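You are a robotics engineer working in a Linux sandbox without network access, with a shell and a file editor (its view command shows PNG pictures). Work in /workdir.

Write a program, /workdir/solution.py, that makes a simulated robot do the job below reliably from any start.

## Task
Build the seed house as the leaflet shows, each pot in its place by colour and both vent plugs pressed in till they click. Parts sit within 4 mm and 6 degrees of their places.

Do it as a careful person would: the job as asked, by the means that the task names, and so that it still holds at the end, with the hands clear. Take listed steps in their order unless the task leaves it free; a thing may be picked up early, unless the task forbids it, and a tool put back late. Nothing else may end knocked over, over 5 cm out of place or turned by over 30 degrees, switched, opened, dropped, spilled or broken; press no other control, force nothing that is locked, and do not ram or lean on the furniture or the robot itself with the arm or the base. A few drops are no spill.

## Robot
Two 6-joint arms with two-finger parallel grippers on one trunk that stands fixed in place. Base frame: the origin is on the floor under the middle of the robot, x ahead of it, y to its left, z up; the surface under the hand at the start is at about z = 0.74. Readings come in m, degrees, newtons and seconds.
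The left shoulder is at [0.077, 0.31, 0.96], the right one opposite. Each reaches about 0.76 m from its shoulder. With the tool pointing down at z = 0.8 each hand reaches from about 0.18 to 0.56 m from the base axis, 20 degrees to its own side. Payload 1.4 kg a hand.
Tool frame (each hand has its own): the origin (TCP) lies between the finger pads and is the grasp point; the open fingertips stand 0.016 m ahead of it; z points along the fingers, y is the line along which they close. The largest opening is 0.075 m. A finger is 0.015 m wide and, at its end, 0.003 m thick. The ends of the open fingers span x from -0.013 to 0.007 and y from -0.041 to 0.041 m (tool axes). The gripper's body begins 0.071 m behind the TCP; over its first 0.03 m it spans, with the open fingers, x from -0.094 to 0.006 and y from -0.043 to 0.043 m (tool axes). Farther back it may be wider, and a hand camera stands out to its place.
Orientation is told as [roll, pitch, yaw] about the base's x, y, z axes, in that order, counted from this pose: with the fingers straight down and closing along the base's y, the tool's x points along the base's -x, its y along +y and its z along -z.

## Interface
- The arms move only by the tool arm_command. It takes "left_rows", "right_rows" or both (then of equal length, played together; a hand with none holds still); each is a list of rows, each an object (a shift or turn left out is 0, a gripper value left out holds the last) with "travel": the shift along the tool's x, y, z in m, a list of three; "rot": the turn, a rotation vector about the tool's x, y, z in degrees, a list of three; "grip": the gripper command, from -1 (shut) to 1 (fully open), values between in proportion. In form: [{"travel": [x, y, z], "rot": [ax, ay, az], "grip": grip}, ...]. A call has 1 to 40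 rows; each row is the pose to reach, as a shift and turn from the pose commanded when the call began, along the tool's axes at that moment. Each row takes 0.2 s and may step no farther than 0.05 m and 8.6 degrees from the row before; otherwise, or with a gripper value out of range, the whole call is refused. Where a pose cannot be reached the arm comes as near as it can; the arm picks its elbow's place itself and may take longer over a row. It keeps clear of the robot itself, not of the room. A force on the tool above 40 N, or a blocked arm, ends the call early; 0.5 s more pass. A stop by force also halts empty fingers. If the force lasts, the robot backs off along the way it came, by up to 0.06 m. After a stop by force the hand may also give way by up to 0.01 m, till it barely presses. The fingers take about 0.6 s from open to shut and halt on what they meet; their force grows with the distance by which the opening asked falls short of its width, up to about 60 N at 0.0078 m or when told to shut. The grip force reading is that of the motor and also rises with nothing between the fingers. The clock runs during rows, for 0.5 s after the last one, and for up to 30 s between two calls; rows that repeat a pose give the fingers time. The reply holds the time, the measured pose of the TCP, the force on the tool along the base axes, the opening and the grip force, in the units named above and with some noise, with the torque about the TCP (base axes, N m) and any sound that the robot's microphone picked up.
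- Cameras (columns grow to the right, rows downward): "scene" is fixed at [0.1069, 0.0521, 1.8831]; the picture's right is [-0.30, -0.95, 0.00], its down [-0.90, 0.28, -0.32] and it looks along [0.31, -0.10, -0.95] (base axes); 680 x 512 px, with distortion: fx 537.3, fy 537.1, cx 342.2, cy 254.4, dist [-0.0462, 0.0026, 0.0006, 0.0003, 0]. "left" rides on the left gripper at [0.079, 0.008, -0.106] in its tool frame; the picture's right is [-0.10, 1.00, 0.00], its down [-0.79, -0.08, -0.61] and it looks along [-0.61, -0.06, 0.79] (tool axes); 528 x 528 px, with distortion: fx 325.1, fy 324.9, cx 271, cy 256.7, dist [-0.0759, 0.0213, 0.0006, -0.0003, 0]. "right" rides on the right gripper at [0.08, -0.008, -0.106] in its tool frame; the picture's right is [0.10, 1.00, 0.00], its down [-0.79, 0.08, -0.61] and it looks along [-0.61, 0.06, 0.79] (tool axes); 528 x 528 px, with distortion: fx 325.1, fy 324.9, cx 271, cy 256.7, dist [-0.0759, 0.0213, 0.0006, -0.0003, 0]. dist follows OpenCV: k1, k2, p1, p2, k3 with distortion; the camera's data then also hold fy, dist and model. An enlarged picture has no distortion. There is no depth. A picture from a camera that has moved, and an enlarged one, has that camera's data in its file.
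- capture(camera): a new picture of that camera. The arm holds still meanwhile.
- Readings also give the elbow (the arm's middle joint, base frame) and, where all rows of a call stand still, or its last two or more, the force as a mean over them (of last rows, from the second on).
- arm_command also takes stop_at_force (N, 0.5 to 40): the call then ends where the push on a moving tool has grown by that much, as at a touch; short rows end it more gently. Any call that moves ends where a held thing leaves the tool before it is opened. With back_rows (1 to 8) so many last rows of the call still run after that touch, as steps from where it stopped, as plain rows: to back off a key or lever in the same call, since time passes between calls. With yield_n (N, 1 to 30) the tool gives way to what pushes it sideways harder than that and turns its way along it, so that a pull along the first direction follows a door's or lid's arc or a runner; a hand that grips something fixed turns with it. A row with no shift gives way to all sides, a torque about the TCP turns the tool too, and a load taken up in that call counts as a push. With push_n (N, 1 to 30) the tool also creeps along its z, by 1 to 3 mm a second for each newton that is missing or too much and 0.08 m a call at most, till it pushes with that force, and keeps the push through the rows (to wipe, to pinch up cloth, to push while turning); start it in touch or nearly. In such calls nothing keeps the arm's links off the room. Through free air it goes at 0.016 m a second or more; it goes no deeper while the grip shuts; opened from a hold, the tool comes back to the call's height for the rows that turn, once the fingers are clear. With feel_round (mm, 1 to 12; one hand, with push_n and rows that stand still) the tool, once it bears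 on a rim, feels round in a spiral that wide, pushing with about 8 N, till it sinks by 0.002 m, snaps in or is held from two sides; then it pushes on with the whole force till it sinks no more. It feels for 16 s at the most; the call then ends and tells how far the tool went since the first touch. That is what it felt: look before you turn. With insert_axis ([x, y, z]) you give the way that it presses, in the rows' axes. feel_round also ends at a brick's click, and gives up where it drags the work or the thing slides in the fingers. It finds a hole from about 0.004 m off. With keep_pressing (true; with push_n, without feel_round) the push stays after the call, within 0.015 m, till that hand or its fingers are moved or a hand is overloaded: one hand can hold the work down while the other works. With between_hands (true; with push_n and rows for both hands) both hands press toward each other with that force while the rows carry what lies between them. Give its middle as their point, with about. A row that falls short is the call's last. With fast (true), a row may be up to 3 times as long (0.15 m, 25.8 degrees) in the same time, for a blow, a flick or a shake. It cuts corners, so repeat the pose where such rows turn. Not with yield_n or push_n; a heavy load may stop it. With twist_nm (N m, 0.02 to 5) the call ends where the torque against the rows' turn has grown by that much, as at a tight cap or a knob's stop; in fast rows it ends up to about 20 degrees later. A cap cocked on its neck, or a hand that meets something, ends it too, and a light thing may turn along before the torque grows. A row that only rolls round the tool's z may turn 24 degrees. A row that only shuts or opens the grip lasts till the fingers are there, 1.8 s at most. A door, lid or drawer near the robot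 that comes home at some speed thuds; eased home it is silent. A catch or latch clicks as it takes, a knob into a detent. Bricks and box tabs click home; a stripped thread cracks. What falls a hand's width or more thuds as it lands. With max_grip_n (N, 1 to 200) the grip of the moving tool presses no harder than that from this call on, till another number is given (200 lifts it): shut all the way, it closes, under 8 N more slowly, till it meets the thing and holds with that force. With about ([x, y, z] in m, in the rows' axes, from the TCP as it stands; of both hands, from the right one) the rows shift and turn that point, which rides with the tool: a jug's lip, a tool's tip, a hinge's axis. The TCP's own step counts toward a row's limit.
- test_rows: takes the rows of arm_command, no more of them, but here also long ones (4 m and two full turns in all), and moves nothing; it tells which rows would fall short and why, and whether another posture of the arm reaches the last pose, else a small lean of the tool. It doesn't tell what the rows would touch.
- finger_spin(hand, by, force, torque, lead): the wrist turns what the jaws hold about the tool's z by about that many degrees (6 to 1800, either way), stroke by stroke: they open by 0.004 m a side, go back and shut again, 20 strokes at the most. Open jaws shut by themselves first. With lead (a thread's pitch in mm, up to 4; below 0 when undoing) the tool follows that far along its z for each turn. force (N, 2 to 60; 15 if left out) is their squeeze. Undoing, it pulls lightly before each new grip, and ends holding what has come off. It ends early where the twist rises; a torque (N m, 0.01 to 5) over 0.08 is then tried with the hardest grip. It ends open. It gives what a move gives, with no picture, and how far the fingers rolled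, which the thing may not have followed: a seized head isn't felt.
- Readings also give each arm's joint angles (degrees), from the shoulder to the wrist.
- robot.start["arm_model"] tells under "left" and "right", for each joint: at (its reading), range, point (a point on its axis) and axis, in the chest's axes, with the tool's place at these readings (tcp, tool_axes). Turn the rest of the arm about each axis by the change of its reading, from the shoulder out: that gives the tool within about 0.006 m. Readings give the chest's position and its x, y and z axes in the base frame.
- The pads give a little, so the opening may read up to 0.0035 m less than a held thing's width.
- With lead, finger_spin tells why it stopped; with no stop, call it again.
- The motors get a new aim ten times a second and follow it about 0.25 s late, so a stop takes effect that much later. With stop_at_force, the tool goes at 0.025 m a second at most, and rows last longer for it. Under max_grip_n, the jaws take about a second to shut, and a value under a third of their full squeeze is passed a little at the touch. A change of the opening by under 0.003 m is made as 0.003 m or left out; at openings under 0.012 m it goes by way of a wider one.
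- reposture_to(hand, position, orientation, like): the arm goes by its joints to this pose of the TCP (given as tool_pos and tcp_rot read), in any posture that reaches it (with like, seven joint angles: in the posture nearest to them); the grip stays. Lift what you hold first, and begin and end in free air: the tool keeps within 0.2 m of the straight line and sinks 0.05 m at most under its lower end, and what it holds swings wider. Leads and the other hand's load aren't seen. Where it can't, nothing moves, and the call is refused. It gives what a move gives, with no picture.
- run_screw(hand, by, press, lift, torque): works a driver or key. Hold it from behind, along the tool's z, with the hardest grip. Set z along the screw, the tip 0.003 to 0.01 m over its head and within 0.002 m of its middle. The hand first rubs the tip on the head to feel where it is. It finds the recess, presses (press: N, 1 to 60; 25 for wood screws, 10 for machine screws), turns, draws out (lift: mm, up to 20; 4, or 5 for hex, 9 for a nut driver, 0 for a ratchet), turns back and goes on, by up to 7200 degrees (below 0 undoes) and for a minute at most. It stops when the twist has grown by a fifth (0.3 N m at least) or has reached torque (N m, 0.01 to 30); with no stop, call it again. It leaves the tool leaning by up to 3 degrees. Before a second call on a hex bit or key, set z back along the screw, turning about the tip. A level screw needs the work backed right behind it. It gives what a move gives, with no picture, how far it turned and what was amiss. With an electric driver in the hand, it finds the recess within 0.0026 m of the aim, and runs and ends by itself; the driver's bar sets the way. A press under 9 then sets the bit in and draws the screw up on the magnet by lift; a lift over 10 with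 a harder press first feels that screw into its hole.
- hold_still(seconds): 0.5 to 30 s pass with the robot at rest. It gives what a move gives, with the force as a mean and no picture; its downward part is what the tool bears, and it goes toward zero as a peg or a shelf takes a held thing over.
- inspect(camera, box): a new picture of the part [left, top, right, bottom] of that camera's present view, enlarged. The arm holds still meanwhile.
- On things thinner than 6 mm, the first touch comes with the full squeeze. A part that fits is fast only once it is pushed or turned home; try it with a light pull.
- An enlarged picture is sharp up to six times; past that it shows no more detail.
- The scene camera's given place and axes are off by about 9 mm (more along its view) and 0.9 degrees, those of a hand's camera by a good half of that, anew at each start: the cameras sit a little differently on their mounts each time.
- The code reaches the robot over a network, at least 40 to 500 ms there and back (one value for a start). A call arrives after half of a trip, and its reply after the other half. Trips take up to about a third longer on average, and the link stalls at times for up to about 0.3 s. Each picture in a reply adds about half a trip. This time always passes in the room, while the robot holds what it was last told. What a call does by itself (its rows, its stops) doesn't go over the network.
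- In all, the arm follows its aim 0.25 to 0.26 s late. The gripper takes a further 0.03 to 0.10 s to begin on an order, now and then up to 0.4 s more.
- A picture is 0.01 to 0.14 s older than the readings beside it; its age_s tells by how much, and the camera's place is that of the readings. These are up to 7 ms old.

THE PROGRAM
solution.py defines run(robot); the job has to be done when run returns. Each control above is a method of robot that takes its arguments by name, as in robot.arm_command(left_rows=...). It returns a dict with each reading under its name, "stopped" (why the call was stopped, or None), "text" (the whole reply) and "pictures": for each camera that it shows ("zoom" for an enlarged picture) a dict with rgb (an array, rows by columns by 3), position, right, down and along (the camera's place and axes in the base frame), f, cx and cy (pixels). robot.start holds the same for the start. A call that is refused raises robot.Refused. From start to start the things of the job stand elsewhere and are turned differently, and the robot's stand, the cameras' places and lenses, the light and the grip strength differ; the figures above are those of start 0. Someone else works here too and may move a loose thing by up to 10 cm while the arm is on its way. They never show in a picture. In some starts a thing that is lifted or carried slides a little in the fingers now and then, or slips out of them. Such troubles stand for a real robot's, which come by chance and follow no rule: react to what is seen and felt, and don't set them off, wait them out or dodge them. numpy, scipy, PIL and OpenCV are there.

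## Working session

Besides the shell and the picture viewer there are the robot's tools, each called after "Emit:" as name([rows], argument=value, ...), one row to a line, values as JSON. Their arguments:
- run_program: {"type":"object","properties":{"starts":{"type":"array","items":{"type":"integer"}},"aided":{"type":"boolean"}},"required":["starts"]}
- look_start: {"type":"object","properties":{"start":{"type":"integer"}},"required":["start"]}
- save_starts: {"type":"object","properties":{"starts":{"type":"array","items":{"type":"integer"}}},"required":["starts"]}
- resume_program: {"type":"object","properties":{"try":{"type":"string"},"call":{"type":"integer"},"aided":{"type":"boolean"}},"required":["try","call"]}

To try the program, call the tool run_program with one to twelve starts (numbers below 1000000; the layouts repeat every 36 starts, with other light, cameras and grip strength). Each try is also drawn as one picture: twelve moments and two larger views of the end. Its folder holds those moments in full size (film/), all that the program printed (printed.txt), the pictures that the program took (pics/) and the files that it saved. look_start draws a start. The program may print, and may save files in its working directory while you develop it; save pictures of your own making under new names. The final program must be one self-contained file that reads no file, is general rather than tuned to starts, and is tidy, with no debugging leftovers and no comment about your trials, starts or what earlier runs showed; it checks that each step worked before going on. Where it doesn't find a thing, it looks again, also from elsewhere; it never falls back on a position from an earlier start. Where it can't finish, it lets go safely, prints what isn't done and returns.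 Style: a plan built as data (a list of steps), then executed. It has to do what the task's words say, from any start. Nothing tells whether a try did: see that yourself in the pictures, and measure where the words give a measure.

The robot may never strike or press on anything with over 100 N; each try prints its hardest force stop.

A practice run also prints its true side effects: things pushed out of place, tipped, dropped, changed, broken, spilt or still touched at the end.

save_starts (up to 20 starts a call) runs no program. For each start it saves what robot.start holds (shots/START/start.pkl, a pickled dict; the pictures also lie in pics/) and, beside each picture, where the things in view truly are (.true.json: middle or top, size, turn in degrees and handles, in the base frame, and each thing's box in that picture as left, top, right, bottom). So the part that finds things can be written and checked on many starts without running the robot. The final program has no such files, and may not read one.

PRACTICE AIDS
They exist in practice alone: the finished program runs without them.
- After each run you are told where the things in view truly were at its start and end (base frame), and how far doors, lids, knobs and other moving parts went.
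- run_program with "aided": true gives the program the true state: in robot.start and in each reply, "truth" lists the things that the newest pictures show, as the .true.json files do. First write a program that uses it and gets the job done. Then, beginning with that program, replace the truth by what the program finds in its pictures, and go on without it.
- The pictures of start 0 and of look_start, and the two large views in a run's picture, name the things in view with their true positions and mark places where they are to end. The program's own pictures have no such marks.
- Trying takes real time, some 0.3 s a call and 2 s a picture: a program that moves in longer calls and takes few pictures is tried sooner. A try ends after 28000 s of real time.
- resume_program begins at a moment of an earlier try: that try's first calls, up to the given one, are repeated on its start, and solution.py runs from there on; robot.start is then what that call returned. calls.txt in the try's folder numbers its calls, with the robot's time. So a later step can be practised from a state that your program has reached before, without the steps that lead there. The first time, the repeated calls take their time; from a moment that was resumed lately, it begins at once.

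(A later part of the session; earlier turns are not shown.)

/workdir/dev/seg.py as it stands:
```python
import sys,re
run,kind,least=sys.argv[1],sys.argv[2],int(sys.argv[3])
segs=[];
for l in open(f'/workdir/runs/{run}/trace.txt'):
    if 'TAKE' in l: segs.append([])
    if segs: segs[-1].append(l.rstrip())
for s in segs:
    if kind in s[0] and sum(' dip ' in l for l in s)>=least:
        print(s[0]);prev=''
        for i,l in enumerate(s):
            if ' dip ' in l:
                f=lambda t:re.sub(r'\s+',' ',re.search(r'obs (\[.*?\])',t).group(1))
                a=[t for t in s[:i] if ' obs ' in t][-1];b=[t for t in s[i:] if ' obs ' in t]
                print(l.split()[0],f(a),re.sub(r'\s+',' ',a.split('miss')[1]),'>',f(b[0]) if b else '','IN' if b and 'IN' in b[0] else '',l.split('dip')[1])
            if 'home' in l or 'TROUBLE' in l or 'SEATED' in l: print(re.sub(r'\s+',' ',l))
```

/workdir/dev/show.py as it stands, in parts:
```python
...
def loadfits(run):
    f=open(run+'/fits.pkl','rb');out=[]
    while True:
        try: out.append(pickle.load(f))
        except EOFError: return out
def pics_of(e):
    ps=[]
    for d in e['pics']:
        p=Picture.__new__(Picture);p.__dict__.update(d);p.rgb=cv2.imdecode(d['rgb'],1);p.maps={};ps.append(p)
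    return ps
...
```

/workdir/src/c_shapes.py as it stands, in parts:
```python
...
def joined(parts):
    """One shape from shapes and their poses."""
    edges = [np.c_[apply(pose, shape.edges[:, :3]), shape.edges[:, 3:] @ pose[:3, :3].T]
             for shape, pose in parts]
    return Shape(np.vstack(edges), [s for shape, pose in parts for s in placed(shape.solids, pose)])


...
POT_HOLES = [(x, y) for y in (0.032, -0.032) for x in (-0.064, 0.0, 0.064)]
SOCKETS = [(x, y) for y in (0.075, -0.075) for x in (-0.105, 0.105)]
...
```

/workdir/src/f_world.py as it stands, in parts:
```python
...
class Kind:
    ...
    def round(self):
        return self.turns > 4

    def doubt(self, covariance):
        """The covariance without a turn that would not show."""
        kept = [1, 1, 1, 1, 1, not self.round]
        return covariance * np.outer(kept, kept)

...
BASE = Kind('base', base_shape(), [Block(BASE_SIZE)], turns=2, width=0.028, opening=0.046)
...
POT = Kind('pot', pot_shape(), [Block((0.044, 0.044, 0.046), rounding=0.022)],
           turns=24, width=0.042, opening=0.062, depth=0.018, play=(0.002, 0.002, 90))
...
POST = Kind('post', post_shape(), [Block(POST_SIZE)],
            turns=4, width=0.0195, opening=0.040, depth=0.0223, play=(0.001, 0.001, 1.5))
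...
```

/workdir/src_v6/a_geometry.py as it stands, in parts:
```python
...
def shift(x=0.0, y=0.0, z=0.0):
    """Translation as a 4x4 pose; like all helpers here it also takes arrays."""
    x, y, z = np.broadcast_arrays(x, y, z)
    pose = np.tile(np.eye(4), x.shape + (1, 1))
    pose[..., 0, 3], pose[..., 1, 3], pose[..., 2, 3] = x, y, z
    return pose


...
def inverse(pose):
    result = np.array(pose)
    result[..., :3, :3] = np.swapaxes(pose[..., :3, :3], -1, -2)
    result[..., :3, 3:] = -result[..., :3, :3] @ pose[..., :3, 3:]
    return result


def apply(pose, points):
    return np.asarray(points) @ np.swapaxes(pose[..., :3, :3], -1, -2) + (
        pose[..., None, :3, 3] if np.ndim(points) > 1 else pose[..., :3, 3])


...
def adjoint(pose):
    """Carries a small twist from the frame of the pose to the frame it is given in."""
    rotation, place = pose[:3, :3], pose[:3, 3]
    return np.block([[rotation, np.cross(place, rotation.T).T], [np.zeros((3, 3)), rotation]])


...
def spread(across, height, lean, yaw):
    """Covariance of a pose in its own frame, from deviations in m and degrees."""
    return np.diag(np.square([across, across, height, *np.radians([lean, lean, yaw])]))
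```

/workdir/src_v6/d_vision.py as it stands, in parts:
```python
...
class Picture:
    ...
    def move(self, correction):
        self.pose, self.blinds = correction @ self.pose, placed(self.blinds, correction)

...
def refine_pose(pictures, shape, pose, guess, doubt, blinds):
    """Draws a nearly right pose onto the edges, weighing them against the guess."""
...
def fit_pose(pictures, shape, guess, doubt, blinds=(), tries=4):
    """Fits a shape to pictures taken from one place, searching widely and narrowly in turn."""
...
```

View /workdir/pics/a.png

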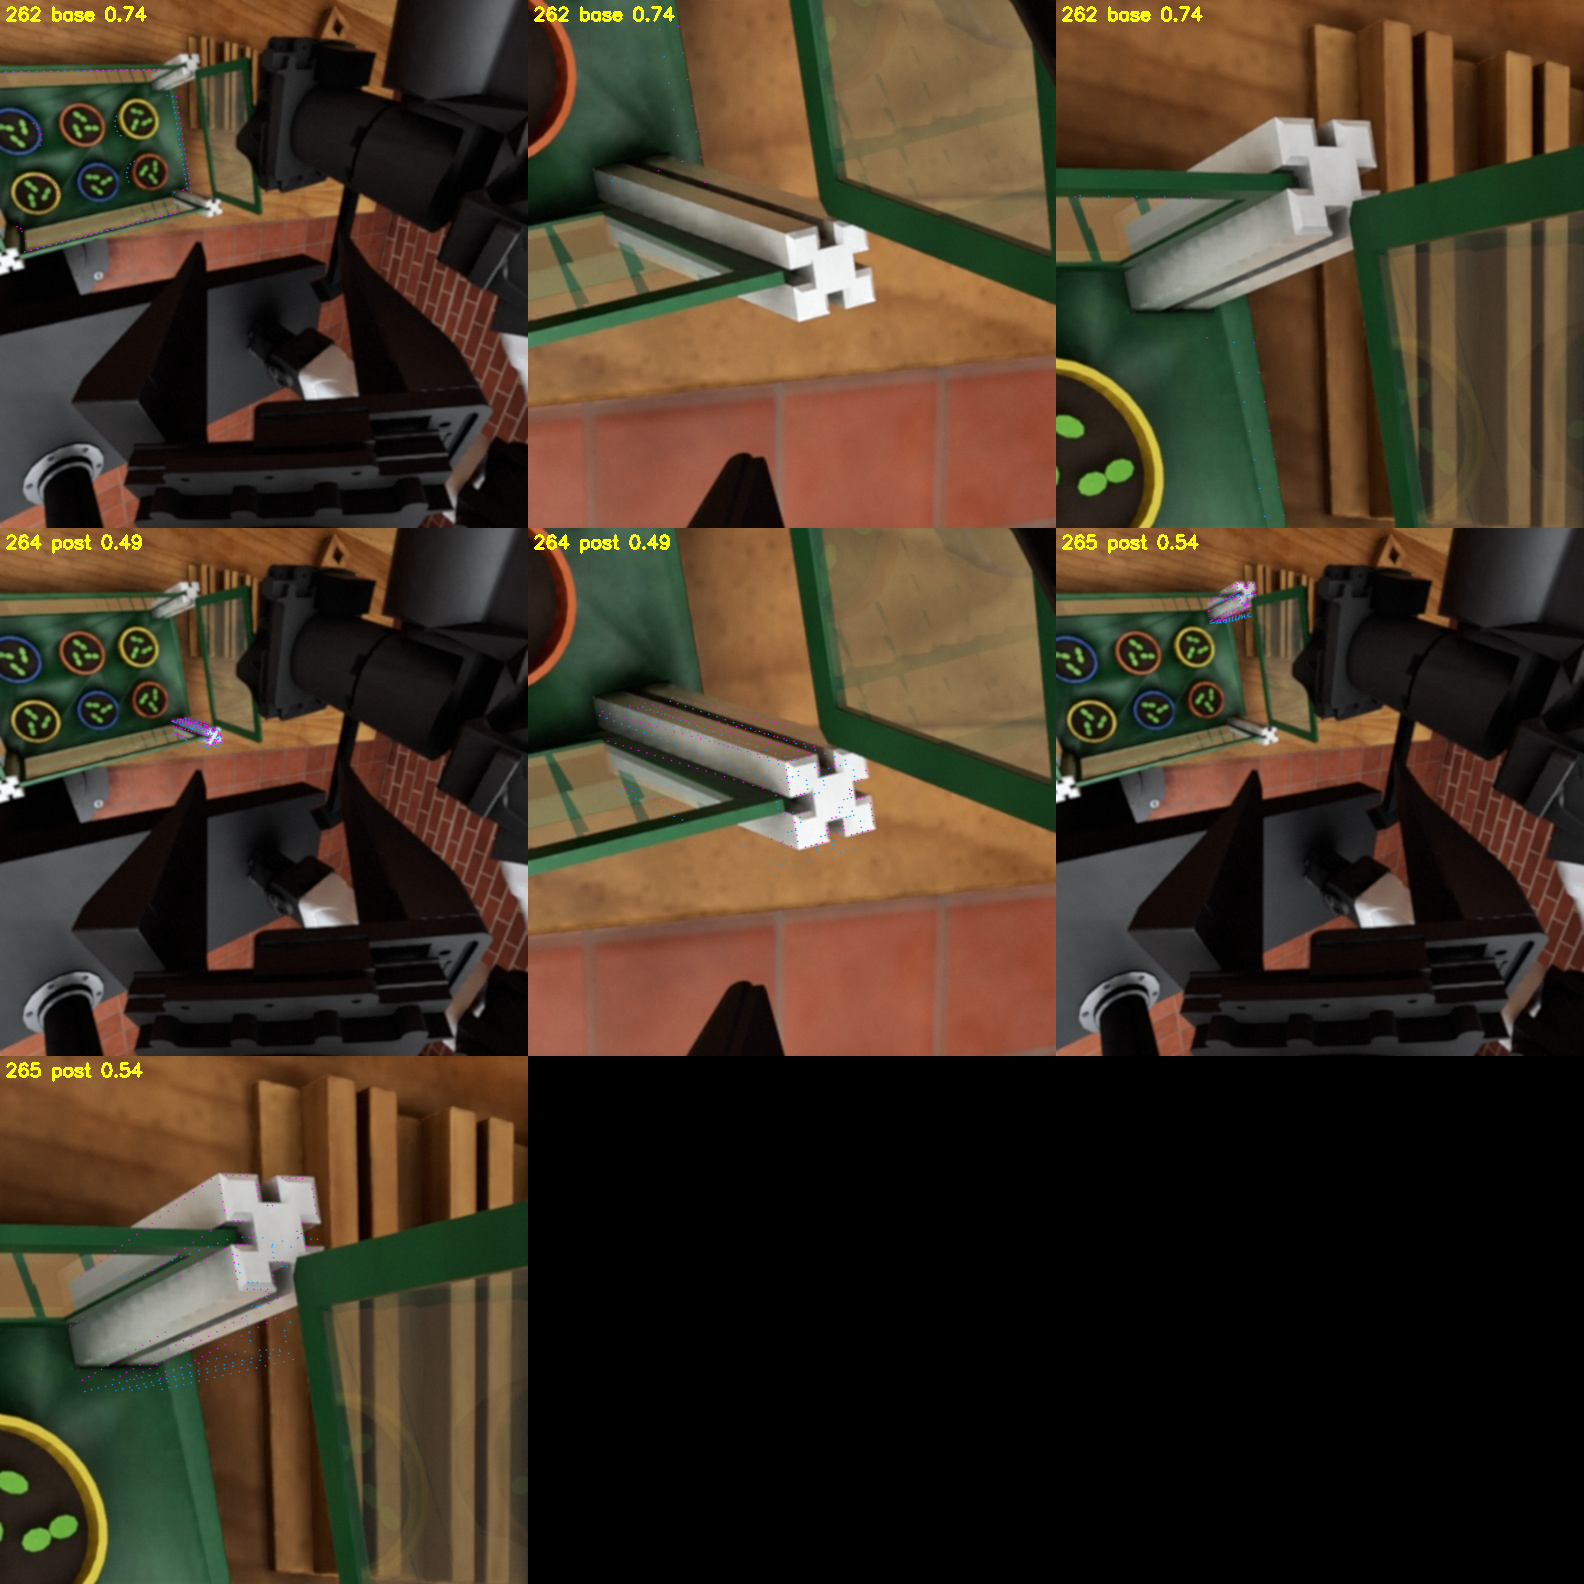

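```bash
cd /workdir && grep -n "def good" -A4 src/d_vision.py; cat > dev/w3.py <<'EOF'
import pickle,numpy as np,re,collections
rows=pickle.load(open('dev/window.pkl','rb'));T={}
out=collections.defaultdict(list)
for b,a in rows:
    L=T.setdefault(b['run'],open('runs/'+b['run']+'/trace.txt').read())
    ag=[float(re.search(r' (\d\.\d+) \d+ \[[^\n]*#%d\n'%(b['fit']+k),L).group(1)) for k in(-1,0,1,2)]
    r='IN' if a['IN'] else 'top' if a['h'].max()>-3 else 'out'
    out[round(min(ag[2:]),1)].append(r)
    if min(ag[2:])<.68: print(b['run'],b['call'],ag,r)
for k in sorted(out): print(k,collections.Counter(out[k]))
EOF
python3 dev/w3.py; cat src/j_plan.py
```

```text
034_start37 325 [0.71, 0.75, 0.66, 0.92] IN
034_start65 435 [0.74, 0.78, 0.63, 0.89] IN
034_start67 544 [0.63, 0.83, 0.64, 0.85] IN
039_start79 427 [0.61, 0.73, 0.91, 0.66] out
039_start79 445 [0.63, 0.9, 0.92, 0.67] IN
039_start92 466 [0.58, 0.85, 0.65, 0.68] top
046_start121 309 [0.69, 0.74, 0.56, 0.92] IN
046_start122 319 [0.62, 0.79, 0.64, 0.92] out
046_start122 335 [0.63, 0.76, 0.6, 0.94] IN
046_start126 648 [0.77, 0.93, 0.66, 0.92] out
046_start126 664 [0.73, 0.92, 0.64, 0.92] out
046_start126 821 [0.57, 0.97, 0.58, 0.86] out
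046_start126 838 [0.7, 0.97, 0.49, 0.85] out
046_start126 858 [0.61, 0.96, 0.54, 0.89] out
046_start126 877 [0.61, 0.97, 0.55, 0.76] out
046_start126 895 [0.62, 0.97, 0.52, 0.73] out
046_start126 913 [0.59, 0.97, 0.54, 0.85] out
046_start126 930 [0.67, 0.97, 0.53, 0.85] out
046_start126 947 [0.55, 0.97, 0.52, 0.75] out
046_start126 964 [0.57, 0.98, 0.55, 0.61] out
046_start126 982 [0.58, 0.97, 0.52, 0.67] out
046_start135 389 [0.67, 0.84, 0.51, 0.82] IN
046_start135 473 [0.65, 0.85, 0.49, 0.47] top
046_start135 483 [0.71, 0.8, 0.49, 0.5] top
046_start135 497 [0.76, 0.83, 0.43, 0.53] top
046_start135 510 [0.69, 0.82, 0.46, 0.55] top
046_start135 523 [0.74, 0.8, 0.44, 0.55] out
046_start135 533 [0.72, 0.81, 0.47, 0.53] top
046_start135 548 [0.71, 0.82, 0.43, 0.51] out
046_start135 564 [0.68, 0.83, 0.45, 0.52] top
046_start135 575 [0.71, 0.8, 0.47, 0.49] out
046_start135 590 [0.7, 0.86, 0.45, 0.53] out
046_start135 605 [0.73, 0.8, 0.47, 0.54] top
0.4 Counter({'out': 2, 'top': 1})
0.5 Counter({'out': 9, 'top': 6, 'IN': 1})
0.6 Counter({'out': 5, 'IN': 4})
0.7 Counter({'IN': 15, 'out': 5, 'top': 3})
0.8 Counter({'IN': 50, 'out': 28, 'top': 7})
0.9 Counter({'out': 99, 'IN': 76, 'top': 5})
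1.0 Counter({'IN': 1})
# ---------------------------------------------------------------- the plan

def carry(world, transfer, inserting):
    """Takes the thing of a transfer to its goal, which is a seat or a spot on the table."""
    if not np.isfinite(transfer.cost):
        raise Trouble('no hand can take the part to its place')
    take(world, transfer.arm, transfer.thing, transfer.grip)
    cost, goal = best_turn(world, transfer.arm, transfer.goal, inserting)
    if not np.isfinite(cost):
        raise Trouble(f'the {transfer.thing} lies badly in the fingers')
    (insert if inserting else set_down)(world, transfer.arm, goal)


def put_back(world, arm):
    """Frees a hand: a pane goes back into its rack, another part onto the bare table."""
    thing = arm.load
    if thing.kind is BASE:
        let_go(arm)
        raise thing.missing()
    spot = arm.taken_from
    if thing.kind not in PANES:
        spots, costs = free_spots(world, thing)
        costs += reach(arm, thing.kind, spots, inverse(arm.in_hand)[None], False)[1].min((1, 2))
        ways = [best_turn(world, arm, spots[index], False) for index in np.argsort(costs)[:8]]
        cost, best = min(ways, key=lambda way: way[0], default=(np.inf, None))
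        spot = best if np.isfinite(cost) else spot
    set_down(world, arm, spot)


def place_base(world):
    """Slides the base to where the hands can build on it, after clearing its way."""
    jobs = [(step.kind, [place for _, place in step.places]) for step in PLAN
            if step.places and not step.kind.round]
    if arm := world.loaded_arm():
        put_back(world, arm)
    for _ in range(3):
        site = choose_site(world, jobs)
        if site is None:
            return
        arm, grip, path = site
        for thing, blocking in in_the_way(world, path).items():
            if blocking:
                seat = raised(path[-1], 0.05 if thing.kind is POT else 0.13)
                carry(world, detour(world, thing, seat, path), False)
        slide_base(world, arm, grip, path)


def open_seats(world, kind, places):
    seats = [(colour, host_of(world, kind).pose @ place) for colour, place in places]
    return [(colour, seat) for colour, seat in seats if not any(
        thing.built_in and stride(thing.pose, seat)[0] < 0.015 for thing in world.all(kind))]


def finish_load(world, arm, colour, seats):
    """Sets a part that is still in hand after a trouble into one of the seats, or puts it back."""
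    cost, seat = min((best_turn(world, arm, seat, True) for seat in seats), key=lambda way: way[0])
    if arm.load.colour == colour and cost < (np.inf if arm.load.kind in (*PANES, ROOF) else 1.5):
        insert(world, arm, seat)
    else:
        put_back(world, arm)


def move_part(world, kind, colour, seats):
    """Takes a part to one of the seats or, if no hand does that well, to a handier spot first."""
    things = [thing for thing in world.all(kind) if thing.colour == colour and not thing.built_in]
    direct = next_transfer(world, things, seats)
    if direct.cost > 1.5 and kind not in PANES:
        aside = min((detour(world, thing, seats[0]) for thing in things), key=lambda way: way.cost)
        if aside.cost + 1 < direct.cost:
            return carry(world, aside, False)
    return carry(world, direct, True)


def fit_parts(world, kind, places):
    """Fills these places with parts of a kind."""
    for _ in range(4 * len(places) + 2):
        seats = open_seats(world, kind, places)
        if not seats:
            return
        colour = seats[0][0]
        seats = [seat for wanted, seat in seats if wanted == colour]
        if arm := world.loaded_arm():
            finish_load(world, arm, colour, seats)
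        else:
            move_part(world, kind, colour, seats)
    raise Trouble(f'no {kind.name} gets to its place')


def press_plugs(world):
    pushes = np.array([shift(z=0.025) @ turn('y', -lean) @ DOWN @ shift(-0.001, 0, -0.0155)
                       for lean in range(10, 41, 5)])
    for plug in world.all(PLUG):
        if not plug.clicked:
            costs = {arm: access(world, arm, plug, plug.pose, pushes) + 2 * awkwardness(pushes)
                     for arm in world.arms.values()}
            arm = min(costs, key=lambda arm: costs[arm].min())
            if not np.isfinite(costs[arm].min()):
                raise Trouble('no hand reaches the plug')
            turned, push = np.unravel_index(np.argmin(costs[arm]), costs[arm].shape)
            press(world, arm, plug, PLUG.alike(plug.pose)[turned] @ pushes[push])


def stand_clear(world):
    for arm in world.arms.values():
        world.park(arm)


@dataclass
class Step:
    text: str
    action: callable
    kind: Kind = None
    places: list = ()  # of a colour and a pose on the base or, for a plug, on the roof

    def carry_out(self, world):
        if self.places:
            self.action(world, self.kind, self.places)
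        else:
            self.action(world)


def places_at(spots, height, yaw=0, colours=itertools.repeat('')):
    return [(colour, standing(x, y, yaw, height)) for colour, (x, y) in zip(colours, spots)]


PLAN = [
    Step('learn how the cameras sit', wake),
    Step('find the base', find_base),
    Step("learn the arms' errors", learn_errors),
    Step('find the parts', find_parts),
    Step("find the base's front", read_label),
    Step('set the base within reach', place_base),
    Step('set the back row of pots', fit_parts, POT,
         places_at(POT_HOLES[:3], 0.010, colours=('blue', 'orange', 'yellow'))),
    Step('set the front row of pots', fit_parts, POT,
         places_at(POT_HOLES[3:], 0.010, colours=('yellow', 'blue', 'orange'))),
    Step('stand the posts in their sockets', fit_parts, POST, places_at(SOCKETS, 0.0057)),
    Step('slide the long panes in', fit_parts, LONG_PANE,
         places_at([(0, -0.075), (0, 0.075)], 0.028)),
    Step('slide the short panes in', fit_parts, SHORT_PANE,
         places_at([(-0.105, 0), (0.105, 0)], 0.028, yaw=90)),
    Step('put the roof on', fit_parts, ROOF, places_at([(0, 0)], 0.1227)),
    Step('set the plugs in the vents', fit_parts, PLUG, places_at(VENTS, 0.0062)),
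    Step('press the plugs till they click', press_plugs),
    Step('take the hands away', stand_clear)]


def recover(world):
    """Opens fingers that have lost their load and looks for all that has gone missing."""
    for arm in world.arms.values():
        arm.note(world.robot.hold_still(seconds=0.5))
        arm.setbacks.append(arm.tool)
        if arm.load is not None and not arm.holds():
            arm.load.lost = True
            let_go(arm)
    for thing in [thing for thing in world.things if thing.lost]:
        find_again(world, thing)


def attempt(world, step):
    """Carries out a step, recovering from troubles as long as it gets on; tells whether it did."""
    stalls = []
    while stalls.count(world.progress()) < 8:
        try:
            if stalls:
                recover(world)
            step.carry_out(world)
            return True
        except (Trouble, world.robot.Refused) as trouble:
            stalls.append(world.progress())
            print(f'{step.text}: {trouble}')
    return False


def give_up(world):
    with contextlib.suppress(Trouble, world.robot.Refused):
        if arm := world.loaded_arm():
            put_back(world, arm)
    with contextlib.suppress(Trouble, world.robot.Refused):
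        stand_clear(world)


def run(robot):
    world = World(robot)
    for index, step in enumerate(PLAN):
        if not attempt(world, step):
            give_up(world)
            print('Not done:', '; '.join(step.text for step in PLAN[index:]))
            return
    print('The seed house is built.')
```

```bash
cd /workdir && sed -n '/def blinds/,/^    def /p' src/f_world.py; sed -n '/^class Fit/,$p' src/d_vision.py; grep -n "joined(" src/*.py; grep -n "register(" src/*.py; grep -n "^ON_TABLE\|^FROM_AFAR" src/*.py
```

```text
    def blinds(self, but):
        """Solids of all things but some."""
        return [solid for thing in self.things if thing not in but
                for solid in placed(thing.kind.shape.solids, thing.pose, 0.001)]

    def look(self, arm, close_ups=()):
class Fit:
    pose: np.ndarray
    information: np.ndarray  # what the edges alone tell about a twist of the pose
    agreement: float         # share of the visible edge points that lie on an edge
    points: int
    good: bool


def search_pose(picture, shape, pose, doubt, blinds, random):
    """Anneals a swarm of poses drawn from the doubt onto the picture's edges."""
    edges = visible_edges(picture, shape, pose, blinds, margin=-20)
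    if len(edges) < 12:
        return pose
    edges = edges[random.permutation(len(edges))[:160]]
    _, normals, motion = edge_motion(picture, pose, edges)
    layers = np.round(np.arctan2(normals[:, 1], normals[:, 0]) * 8 / np.pi).astype(int) % 8
    root = np.linalg.cholesky(doubt + 1e-12 * np.eye(6))
    sizes, axes = np.linalg.eigh(root.T @ motion.T @ motion @ root / len(edges))
    root, sizes = root @ axes, np.sqrt(np.maximum(sizes, 1e-6))
    swarm = random.normal(size=(2500 if sizes[-1] > 5 else 600, 6))
    for blur in [blur for blur in (8, 5, 3, 2, 1.3, 1) if blur < max(sizes[-1] / 1.5, 1.5)]:
        for _ in range(2):
            poses = pose @ twist(swarm @ root.T)
            pixels = picture.project(apply(poses, edges[:, :3]))
            score = picture.edge_strength(pixels, layers, blur).mean(1)
            score = score / max(score.max(), 1e-3) - 0.008 * (swarm ** 2).sum(1)
            if len(shape.green):
                score += 0.3 * picture.tinted('green', apply(poses, shape.green)).mean(1)
            best = swarm[np.argsort(-score)[:40]]
            jitter = random.normal(size=(12, 40, 6)) * np.minimum(0.45 * blur / sizes, 0.4)
            swarm = np.vstack([best, *(best + jitter)])
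    return pose @ twist(root @ swarm[0])


def refine_pose(pictures, shape, pose, guess, doubt, blinds):
    """Draws a nearly right pose onto the edges, weighing them against the guess."""
    prior = np.linalg.inv(doubt + 1e-12 * np.eye(6))
    for reach in (3, 3, 2, 2, 1.5, 1.5):
        if reach > 1.5:
            seen = [visible_edges(picture, shape, pose, blinds) for picture in pictures]
        if sum(map(len, seen)) < 12:
            return Fit(guess, np.zeros((6, 6)), 0.0, 0, False)
        rows = []
        for picture, edges in zip(pictures, seen):
            if len(edges):
                pixels, normals, motion = edge_motion(picture, pose, edges)
                zoom = (picture.focal[0] / pictures[0].focal[0]) ** 0.6
                offsets, clear = edge_offsets(picture, pixels, normals, round(2 * reach * zoom) / 2)
                rows.append(np.c_[motion / zoom, offsets / zoom, clear])
        rows = np.vstack(rows)
        motion, offsets, clear = rows[:, :6], rows[:, 6], rows[:, 7]
        away, step = untwist(inverse(guess) @ pose), np.zeros(6)
        for _ in range(4):
            weights = clear / (1 + ((offsets - motion @ step) / (0.25 * reach)) ** 2) ** 2
            information = motion.T * weights @ motion / 0.7 ** 2
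            pull = motion.T @ (weights * offsets) / 0.7 ** 2 - prior @ away
            step = np.linalg.solve(information + prior, pull)
        pose = pose @ twist(step)
    agreement = np.mean((np.abs(offsets - motion @ step) < 0.7) & (clear > 0.4))
    return Fit(pose, information, agreement, len(rows), agreement > (0.32 if shape.plain else 0.42))


def fit_pose(pictures, shape, guess, doubt, blinds=(), tries=4):
    """Fits a shape to pictures taken from one place, searching widely and narrowly in turn."""
    random, fits = np.random.default_rng(0), []
    for width in [1, 0.1, 1, 0.1][:tries]:
        start = search_pose(pictures[0], shape, guess, width * doubt, blinds, random)
        fits.append(refine_pose(pictures, shape, start, guess, doubt, blinds))
        if fits[-1].agreement > 0.72:
            break
    return max(fits, key=lambda fit: fit.agreement * min(fit.points, 40))


src/c_shapes.py:78:def joined(parts):
src/g_survey.py:123:        kind = Kind('group', joined([(part.shape, place) for part, place in group.parts
src/f_world.py:312:    def register(self, pictures, doubt):
src/g_survey.py:266:    world.register([picture], ON_TABLE)
src/h_skills.py:171:    world.register(pictures, ON_TABLE)
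src/f_world.py:110:ON_TABLE = spread(0.003, 0.0007, 0.3, 1.5)
src/f_world.py:111:FROM_AFAR = spread(0.006, 0.001, 0.5, 3)
```

```bash
cd /workdir && cat > dev/reg.py <<'EOF'
exec(open('/workdir/dev/show.py').read().split("if __name__")[0])
import re
from multiprocessing import Pool
rows=pickle.load(open('dev/window.pkl','rb'))
seen=set();jobs={}
for b,a in rows:
    key=(b['run'],b['kind'],round(b['call']/60))
    if key in seen: continue
    seen.add(key);jobs.setdefault(b['run'],[]).append(b)
potted=joined([(BASE.shape,np.eye(4))]+[(POT.shape,shift(x,y,0.010)) for x,y in POT_HOLES])
def one(run):
    F=loadfits('runs/'+run);out=[]
    for b in jobs[run]:
        i=b['fit'];e=F[i-1]
        if e['kind']!='base': continue
        ps=pics_of(e)
        blinds=[s for s in e['blinds'] if len(s)<12]
        t=time.time();fit=fit_pose(ps,potted,e['guess'],e['doubt'],blinds);t=time.time()-t
        carry=adjoint(inverse(ps[0].pose)@e['guess']);doubt=carry@np.linalg.inv(fit.information+1e4*np.eye(6))@carry.T
        for p in ps: p.move(e['guess']@inverse(fit.pose));p.doubt=doubt
        ag=[]
        for k in(1,2):
            q=F[i+k];c=adjoint(inverse(q['guess'])@ps[0].pose)
            f=fit_pose([ps[0],ps[k]],POST.shape,q['guess'],spread(0.0004,0.0002,1.2,1)+c@doubt@c.T,q['blinds']);ag.append(f.agreement)
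        head=apply(F[i]['fit'],[0,0,0]);d=(apply(e['fit']@inverse(fit.pose),head)-head)*1000
        out.append((run,b['call'],b['kind'],e['agreement'],fit.agreement,fit.points,F[i+1]['agreement'],F[i+2]['agreement'],*ag,*d,t))
    return out
import time
if __name__=='__main__':
    with Pool(2) as P: R=[r for o in P.map(one,[r for r in jobs if r[:3] in sys.argv[1:]],1) for r in o]
    for r in R:
        if min(r[6:10])<.75 or abs(r[12])>2: print(r[0],r[1],r[2],' '.join('%.2f'%v for v in r[3:]))
    A=np.array([r[3:] for r in R]);print(len(A),A.mean(0).round(3),A.std(0).round(2))
EOF
time python3 dev/reg.py 046 039
```

```text
039_start101 400 s 0.65 0.65 234.00 0.94 0.91 0.94 0.93 -2.30 1.81 2.20 0.85
039_start48 402 s 0.75 0.78 331.00 0.94 0.72 0.95 0.75 0.59 -1.82 -1.53 0.39
039_start61 533 s 0.75 0.67 487.00 0.72 0.88 0.74 0.89 -0.11 0.47 0.30 0.93
039_start68 336 s 0.80 0.74 525.00 0.93 0.97 0.91 0.96 1.54 -0.12 2.19 0.33
039_start79 329 l 0.74 0.73 665.00 0.90 0.94 0.71 0.91 1.12 0.09 2.02 0.37
039_start79 342 l 0.74 0.74 653.00 0.90 0.95 0.70 0.94 1.15 0.11 1.77 0.37
039_start79 404 s 0.63 0.58 353.00 0.90 0.73 0.93 0.75 -0.73 1.33 1.97 0.99
039_start87 409 l 0.76 0.69 461.00 0.96 0.88 0.95 0.87 0.19 -0.02 2.08 1.01
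039_start92 466 s 0.58 0.56 284.00 0.65 0.68 0.75 0.66 -0.20 2.82 -0.67 0.84
046_start110 406 l 0.77 0.71 487.00 0.72 0.89 0.72 0.88 1.79 -0.65 -0.53 0.98
046_start111 351 s 0.75 0.76 552.00 0.96 0.90 0.88 0.89 -0.81 0.36 2.39 0.34
046_start121 309 l 0.69 0.59 655.00 0.56 0.92 0.58 0.90 1.01 0.84 1.63 1.14
046_start121 357 s 0.62 0.58 315.00 0.94 0.72 0.92 0.73 0.02 -0.91 0.65 0.84
046_start122 289 l 0.71 0.80 314.00 0.73 0.92 0.85 0.92 1.19 -0.65 0.30 0.38
046_start122 335 l 0.63 0.67 666.00 0.60 0.94 0.56 0.86 1.13 0.59 2.12 0.96
046_start126 432 s 0.88 0.75 506.00 0.94 0.89 0.95 0.89 2.22 -0.07 -2.45 0.52
046_start126 474 s 0.84 0.81 548.00 0.92 0.97 0.93 0.95 0.33 -2.29 2.63 0.30
046_start126 522 s 0.81 0.82 544.00 0.94 0.96 0.95 0.95 0.47 -2.03 2.32 0.33
046_start126 573 s 0.84 0.81 544.00 0.92 0.96 0.94 0.95 -0.15 -2.17 2.50 0.34
046_start126 648 s 0.77 0.85 385.00 0.66 0.92 0.86 0.88 4.83 -0.97 1.38 0.33
046_start126 821 s 0.57 0.87 550.00 0.58 0.86 0.88 0.86 -0.36 -4.05 0.38 0.34
046_start126 877 s 0.61 0.86 549.00 0.55 0.76 0.86 0.85 -2.45 -4.37 0.90 0.33
046_start126 930 s 0.67 0.87 549.00 0.53 0.85 0.86 0.88 -1.31 -4.81 1.23 0.34
046_start126 1009 s 0.76 0.77 559.00 0.91 0.95 0.88 0.94 0.06 -1.47 2.30 0.34
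046_start126 1122 s 0.80 0.79 563.00 0.89 0.98 0.85 0.93 0.06 -1.44 2.30 0.34
046_start126 1191 s 0.82 0.77 526.00 0.92 0.96 0.88 0.95 -0.09 -1.52 2.54 0.34
046_start126 1248 s 0.88 0.74 532.00 0.93 0.95 0.92 0.94 -0.19 -1.58 2.29 0.36
046_start126 1299 s 0.87 0.75 536.00 0.94 0.97 0.91 0.95 -0.16 -1.83 2.45 0.36
046_start126 1354 s 0.82 0.79 534.00 0.95 0.96 0.91 0.94 -0.07 -1.75 2.43 0.34
046_start129 332 l 0.79 0.83 687.00 0.71 0.91 0.66 0.84 0.37 0.02 2.14 0.34
046_start135 389 l 0.67 0.60 356.00 0.51 0.82 0.51 0.79 -0.31 0.70 1.72 0.79
046_start135 415 l 0.70 0.54 561.00 0.73 0.87 0.71 0.87 -0.61 0.21 1.18 1.08
046_start135 473 s 0.65 0.61 571.00 0.49 0.47 0.72 0.81 -4.72 -3.35 -3.05 1.02
046_start135 523 s 0.74 0.47 567.00 0.44 0.55 0.78 0.67 -2.48 -0.94 -1.24 1.03
046_start135 575 s 0.71 0.48 568.00 0.47 0.49 0.81 0.78 -2.85 -1.70 -2.40 1.03
107 [  0.737   0.718 484.794   0.856   0.89    0.859   0.886   0.567  -0.495   0.688   0.606] [  0.08   0.09 111.03   0.12   0.09   0.08   0.07   1.32   1.16   1.15   0.31]
real	0m56.665s
user	1m41.184s
sys	0m2.895s
```

```bash
cd /workdir && cat > dev/reg2.py <<'EOF'
exec(open('/workdir/dev/reg.py').read().split("def one")[0])
pots=[(POT.shape,shift(x,y,0.010)) for x,y in POT_HOLES];posts=[(POST.shape,shift(x,y,0.0057)) for x,y in SOCKETS]
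B=joined([(BASE.shape,np.eye(4))]+posts);C=joined([(BASE.shape,np.eye(4))]+posts+pots)
def one(run):
    F=loadfits('runs/'+run);out=[]
    for b in jobs[run]:
        i=b['fit'];e=F[i-1]
        if e['kind']!='base': continue
        res=[F[i+1]['agreement'],F[i+2]['agreement']]
        def ispost(s):
            return len(s)==6 and abs((s[2,3]+s[5,3])-0.125)<0.001 and apply(inverse(e['guess']),np.linalg.solve(s[:3,:3],s[:3,3]))[2]>.12
        nop=[s for s in e['blinds'] if len(s)<12]
        for v in 'ABC':
            ps=pics_of(e)
            if v=='A':
                fit=fit_pose(ps,potted,e['guess'],e['doubt'],nop)
                fit=refine_pose(ps,BASE.shape,fit.pose,e['guess'],e['doubt'],e['blinds'])
            elif v=='B': fit=fit_pose(ps,B,e['guess'],e['doubt'],[s for s in e['blinds'] if not ispost(s)])
            else: fit=fit_pose(ps,C,e['guess'],e['doubt'],[s for s in nop if not ispost(s)])
            carry=adjoint(inverse(ps[0].pose)@e['guess']);doubt=carry@np.linalg.inv(fit.information+1e4*np.eye(6))@carry.T
            for p in ps: p.move(e['guess']@inverse(fit.pose));p.doubt=doubt
            for k in(1,2):
                q=F[i+k];c=adjoint(inverse(q['guess'])@ps[0].pose)
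                f=fit_pose([ps[0],ps[k]],POST.shape,q['guess'],spread(0.0004,0.0002,1.2,1)+c@doubt@c.T,q['blinds']);res.append(f.agreement)
            head=apply(F[i]['fit'],[0,0,0]);res+=[fit.agreement,((apply(e['fit']@inverse(fit.pose),head)-head)*1000)[2]]
        out.append((run,b['call'],b['kind'],*res))
    return out
import time
if __name__=='__main__':
    with Pool(2) as P: R=[r for o in P.map(one,[r for r in jobs if r[:3] in sys.argv[1:]],1) for r in o]
    for r in R:
        if min(r[3:5])<.75: print(r[0],r[1],r[2],' '.join(('| ' if i%4==2 else '')+'%.2f'%v for i,v in enumerate(r[3:])))
    A=np.array([r[3:] for r in R]);print(len(A),A.mean(0).round(3),A.std(0).round(2),A.min(0).round(2),sep='\n')
EOF
time python3 dev/reg2.py 046 039
```

```text
039_start48 402 s 0.94 0.72 | 0.94 0.73 0.78 0.15 | 0.93 0.73 0.69 -1.71 | 0.94 0.73 0.60 -1.70
039_start61 533 s 0.72 0.88 | 0.75 0.89 0.75 0.08 | 0.74 0.89 0.83 0.21 | 0.72 0.89 0.78 0.35
039_start79 404 s 0.90 0.73 | 0.93 0.73 0.58 -0.14 | 0.92 0.73 0.74 1.29 | 0.94 0.74 0.72 1.97
039_start92 466 s 0.65 0.68 | 0.79 0.66 0.53 0.12 | 0.80 0.62 0.67 -2.62 | 0.79 0.63 0.59 -2.52
046_start110 406 l 0.72 0.89 | 0.72 0.89 0.58 -0.30 | 0.71 0.89 0.74 -0.73 | 0.72 0.89 0.66 -0.53
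046_start121 309 l 0.56 0.92 | 0.53 0.91 0.67 0.10 | 0.56 0.91 0.72 -0.79 | 0.56 0.92 0.66 -0.49
046_start121 357 s 0.94 0.72 | 0.94 0.73 0.62 0.53 | 0.88 0.73 0.60 -1.38 | 0.94 0.72 0.42 -0.80
046_start122 289 l 0.73 0.92 | 0.83 0.92 0.65 -0.11 | 0.85 0.92 0.85 0.41 | 0.83 0.91 0.74 0.18
046_start122 335 l 0.60 0.94 | 0.61 0.93 0.63 0.01 | 0.62 0.93 0.70 0.21 | 0.61 0.92 0.65 0.30
046_start126 648 s 0.66 0.92 | 0.88 0.92 0.73 -0.19 | 0.88 0.93 0.87 -1.14 | 0.88 0.93 0.77 -1.06
046_start126 821 s 0.58 0.86 | 0.88 0.86 0.66 -1.03 | 0.89 0.86 0.85 -1.02 | 0.88 0.86 0.73 -1.05
046_start126 877 s 0.55 0.76 | 0.84 0.87 0.66 1.12 | 0.84 0.88 0.85 -0.70 | 0.84 0.88 0.73 -0.69
046_start126 930 s 0.53 0.85 | 0.85 0.88 0.68 0.19 | 0.87 0.89 0.86 -1.13 | 0.87 0.89 0.75 -1.11
046_start129 332 l 0.71 0.91 | 0.70 0.91 0.82 0.40 | 0.76 0.91 0.76 -0.32 | 0.72 0.91 0.73 0.22
046_start135 389 l 0.51 0.82 | 0.68 0.82 0.68 0.18 | 0.50 0.81 0.72 1.81 | 0.50 0.81 0.66 2.06
046_start135 415 l 0.73 0.87 | 0.71 0.86 0.70 -0.08 | 0.52 0.86 0.75 0.85 | 0.52 0.85 0.67 0.84
046_start135 473 s 0.49 0.47 | 0.71 0.81 0.52 -1.68 | 0.72 0.81 0.52 -2.92 | 0.72 0.81 0.51 -2.74
046_start135 523 s 0.44 0.55 | 0.76 0.78 0.47 -1.00 | 0.74 0.80 0.55 -3.02 | 0.76 0.79 0.55 -0.17
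046_start135 575 s 0.47 0.49 | 0.77 0.75 0.55 -1.73 | 0.77 0.78 0.63 -2.18 | 0.80 0.77 0.46 -3.90
107
[ 0.856  0.89   0.875  0.897  0.704 -0.019  0.873  0.896  0.799 -0.651  0.873  0.892  0.721 -0.471]
[0.12 0.09 0.08 0.06 0.09 0.41 0.09 0.06 0.08 1.15 0.09 0.07 0.08 1.09]
[ 0.44  0.47  0.53  0.66  0.47 -1.73  0.5   0.62  0.52 -5.45  0.5   0.58  0.42 -3.9 ]
real	3m23.763s
user	6m8.135s
sys	0m4.583s
```

```bash
cd /workdir && cp -r src src_v7 && grep -v "STATE" runs/046_start129/trace.txt | awk '$1>=378 && $1<=400' | cut -c1-150; grep -n "TROUBLE" -B6 -A8 runs/046_start135/trace.txt | grep -A14 -B8 "not found" | cut -c1-150 | head -50; python3 dev/seg.py 046_start122 roof 6 | cut -c1-200; python3 dev/seg.py 046_start126 roof 6 | cut -c1-200; cat dev/sub.py; cat dev/t51.py
```

```text
 378    dip [-4.  -5.4 -2.6]
 381       fit base 0.67 141 [-5.4 -1.4  0.5 -0.1  0.1  0.3] #262
 381       fit short pane 0.83 713 [ 0.2  0.1  1.1 -0.1 -0.1 -0.2] #263
 381       fit post 0.88 237 [ 0.2  0.7  1.7  0.8 -1.2 -0.8] #264
 381       fit post 0.79 177 [-0.5 -0.4  0.7 -0.8  1.5  0. ] #265
 381    obs [-2.1  0.9 -9.5 -0.5  1.  -0.1] new [0.2 0.1 1.1] miss [-0.2  3.9 -0.2] IN
 382    home True [-1.   4.   4.   0.6  0.3 -0.5]
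 382   let go [-0.3  2.   6.8] [-0.2  1.2  1.5 -1.6 -1.  -1.2]
 385       fit base 0.72 132 [-5.7 -1.1  1.6 -0.3  0.3  0.2] #266
 385       fit short pane 0.8 178 [ 0.8  1.1  5.2 -1.   0.   1.1] #267
 385   SEATED short pane [ 0.8  1.1  5.2 -1.   0.   1.1]
 387       fit base 0.63 49 [-5.7 -1.5  1.7 -0.1  0.3 -0.4] #268
 387       fit short pane 0.84 210 [ 0.9  1.9  5.5 -0.9  0.4  1.1] #269
 387   SEATED short pane [ 0.9  1.9  5.5 -0.9  0.4  1.1]
 388   ! arm_command None ['left hand out of reach, approached as far as the arm can: row 10 (row 10: the arm would meet the other arm; short by 0.003
 389   TROUBLE the left arm fell short: out of reach
 389   TROUBLE the short pane does not sit in its place
 391 TAKE short pane left cost 0.03 lean 10 [ 0.32 -0.04] -> [0.33 0.17 0.77]
 394       fit short pane 0.73 343 [ 0.6 -5.5  0.   0.7 -0.1 -0.6] #270
 396   closed 0.0021 off [ 1.2  0.   1.3 -0.3 -0.2  0.2]
63- 117       fit pot 0.32 77 [-13.5   3.9  -1.4   0.    0.1   0. ] #56
64- 117       fit pot 0.54 83 [ 1.2  2.   0.3 -0.  -0.  -0. ] #57
65- 117       fit pot 0.48 88 [ 1.  11.6  0.   0.1 -0.   0. ] #58
66- 117       fit pot 0.36 74 [ 2.   3.3  0.2  0.  -0.  -0. ] #59
67- 117       fit pot 0.34 61 [-3.6  1.9 -0.3  0.   0.   0. ] #60
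68- 117       fit pot 0.37 73 [-5.2 -2.3 -0.4 -0.   0.  -0. ] #61
69: 117   TROUBLE not found: pot
70- 139       fit pot 0.56 71 [ 4.5 -0.8  0.1 -0.  -0.  -0. ] #62
71- 139       fit pot 0.59 92 [-1.7 -1.8 -0.   0.   0.   0. ] #63
72- 139       fit pot 0.86 83 [ 3.1 -3.9 -0.4 -0.1  0.   0. ] #64
73- 139       fit pot 0.75 80 [-0.4 -0.8 -0.1 -0.   0.   0. ] #65
74- 139       fit pot 0.79 73 [ 1.  -2.9 -0.3 -0.  -0.  -0. ] #66
75- 139       fit pot 0.75 88 [-3.6  4.  -1.3  0.1  0.1  0. ] #67
76- 139       fit pot 0.52 90 [-0.6  1.3 -0.   0.   0.  -0. ] #68
77- 139       fit pot 0.61 72 [ 1.   2.1 -0.1  0.  -0.   0. ] #69
--
581- 606    dip [-3.6 -1.1  8.3]
582- 609       fit base 0.7 132 [ 5.7  1.5 -0.8 -0.  -0.  -0.1] #370
583- 609       fit short pane 0.77 584 [ 0.4  0.4  1.5 -0.2 -0.6  0.1] #371
584- 609       fit post 0.48 283 [-0.2  0.1  0.1 -0.7 -1.4 -0.2] #372
585- 609       fit post 0.45 251 [-0.1 -0.  -0.3  0.6 -4.4 -0.1] #373
 397 TAKE roof left cost 0.05 lean 20 [0.57 0.41] -> [ 0.34 -0.02  0.86]
424 [ 0.8 0.1 5.1 0.8 -0.7 0. ]  [ 0. -0.6 0.1] > [ 1.5 -1.8 -2.9 -0.6 -1. 0.1]   [-3.9  4.4  0.2]
436 [ 1.4 0.5 6. 0.7 -1.2 0.1]  [ 0.5 -0.4 0.3] > [ 0.2 -2.4 -3.1 -0.5 -1.3 -0. ]   [ 0.6 -1.3  2.4]
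447 [ 0.5 -0. 5.5 0.6 -0.8 -0. ]  [-0.4 -0.8 -0. ] > [ 3.1 -1.4 -3.6 -0.8 -1.3 -0.1]   [ 1.4 -0.9  3. ]
459 [ 0.7 1.9 6.3 1.1 -0.7 0.1]  [-0.2 1. 0.3] > [ 0.7 -0.4 -0.6 -0.4 -0.1 0. ]   [-4.1  5.1  2.4]
480 [-0.8 0.1 4.7 1. -1. 0.2]  [-1.5 -0.5 0.5] > [ 2.5 -1.2 -3.9 -0.4 -1.6 0. ]   [-3.2  4.3  1.9]
491 [ 1.5 -0. 4.1 0.4 -0.7 -0.1]  [ 0.9 -0.6 -0.2] > [ 3. -2.6 -3.3 -0.8 -1.1 -0.2]   [-4.1  3.2  3.4]
502 [ 0.3 1.1 4.5 0.6 -0.6 0.2]  [-0.4 0.4 0.5] > [ 2.7 -1.3 -2.7 -0.8 -0.8 0.2]   [-0.6  0.8  3.5]
510 [-0.3 0.2 4.3 0.3 -0.3 0.3]  [-1. -0.5 0.7] > [ 2.7 -1.3 -3.6 -0.9 -1.1 0.3]   [-3.1  3.   1.7]
522 [ 0.6 0.8 4.7 0.8 -0.4 -0.1]  [-0.1 0.1 -0.2] > [ 3.2 -1.2 -2.9 -0.5 -1.2 -0.2]   [-1.9  2.2  2.5]
538 [-1.1 0.5 4.8 1.6 -1.5 0.1]  [-1.9 -0.2 0.2] > [ 1.2 -2.1 -3.3 0.2 -1.8 0. ]   [-4.3  4.9  2.3]
548 [ 0.3 -0.2 4.1 0.6 -0.8 0.1]  [-0.3 -0.7 0.3] > [ 3.6 -1.7 -3.1 -0.6 -1.1 -0. ]   [0.8 0.1 3.7]
567 [ 1.4 2.3 6.4 0.7 -0.7 0. ]  [0.4 1.4 0.1] > [ 0.9 1.3 -7.4 -0.1 0.1 -0. ] IN  [-3.1  2.4  0.9]
 570 home True [-1.1 -0.6 0.7 0.1 -0.1 0.2]
 573 SEATED roof [ 0.2 0.9 0.3 0.1 0. -0. ]
1388 TAKE roof left cost 0.13 lean 35 [0.58 0.61] -> [0.3  0.14 0.86]
1415 [ 0.6 2.1 6.4 -1.5 -0.6 0. ]  [-0.1 0.2 0.2] > [-0. 2.7 -3.3 -3. -0.1 -0.1]   [-1.7 -0.3  0.5]
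1434 [ 0.2 1.4 6.1 -2.7 0.8 -0.1]  [-0.6 -0.5 -0.3] > [ 3. 7. -2. -3.3 0.5 -0.5]   [-4.6  0.3  1.5]
1450 [-0.3 1. 4.9 -0.8 -0.3 -0.3]  [-0.9 -0.5 -0.8] > [ 0.3 0.1 -3.9 -2.7 -0.1 -0.5]   [-3.7  0.9  0.2]
1463 [ 0.8 1.5 6.8 0.3 -0.9 -0.2]  [-0.1 -0.4 -0.6] > [-0.3 1.2 -5.5 -1.5 -0.1 -0.4]   [-5.5  0.3 -0.3]
1491 [-0.4 1.5 5.8 -2.1 -0.1 -0.3]  [-1.1 -0.2 -0.7] > [-0. 4.3 -3.8 -2.8 -0. -0.6]   [-6.5  1.3  0.5]
1519 [ 1.7 0.8 9. -2.9 1.1 0.1]  [ 0.6 -1.8 0.1] > [ 3.9 6.3 -2.9 -3.6 0. 0.3]   [-7.2  4.   2.2]
1539 [ 0.1 2.1 6.3 0.4 -0.1 -0.2]  [-0.7 0.3 -0.4] > [ 0. 2.6 -6.2 -1.3 -0.1 -0.4] IN  [-5.3  1.9  4.5]
1542 home True [-1. -0.5 1.1 0.1 -0.1 0.1]
1545 SEATED roof [ 0. -0.6 0.8 -0.1 0. -0.3]
def sub(f,a,b):
    f='/workdir/src/'+f+'.py';s=open(f).read();assert s.count(a)==1,(f,a,s.count(a));open(f,'w').write(s.replace(a,b))
def run(robot):
    W=load_state(Counted(robot),'/workdir/runs/039_start87/s553.pkl')
    s=Arm.send
    def send(a,aims,opening=None):
        s(a,aims,opening)
        if len(aims)==2: print(a.force,((a.tool-TOOL[0])[:3,3]*1000).round(1),(a.aim-a.read).round(1)[1:4],a.clicks)
    Arm.send=send;TOOL=[np.eye(4)]
    for which,side,lean in JOBS:
        plug=which(W.all(PLUG),key=lambda p:p.pose[0,3]);arm=W.arms[side];print(side,lean)
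        push=shift(z=0.025) @ turn('y', -lean) @ DOWN @ shift(-0.001, 0, -0.0155)
        c=access(W,arm,plug,plug.pose,push[None])[:,0];TOOL[0]=tool=PLUG.alike(plug.pose)[c.argmin()]@push
        try: press(W,arm,plug,tool)
        except Trouble as t: print(t)
```

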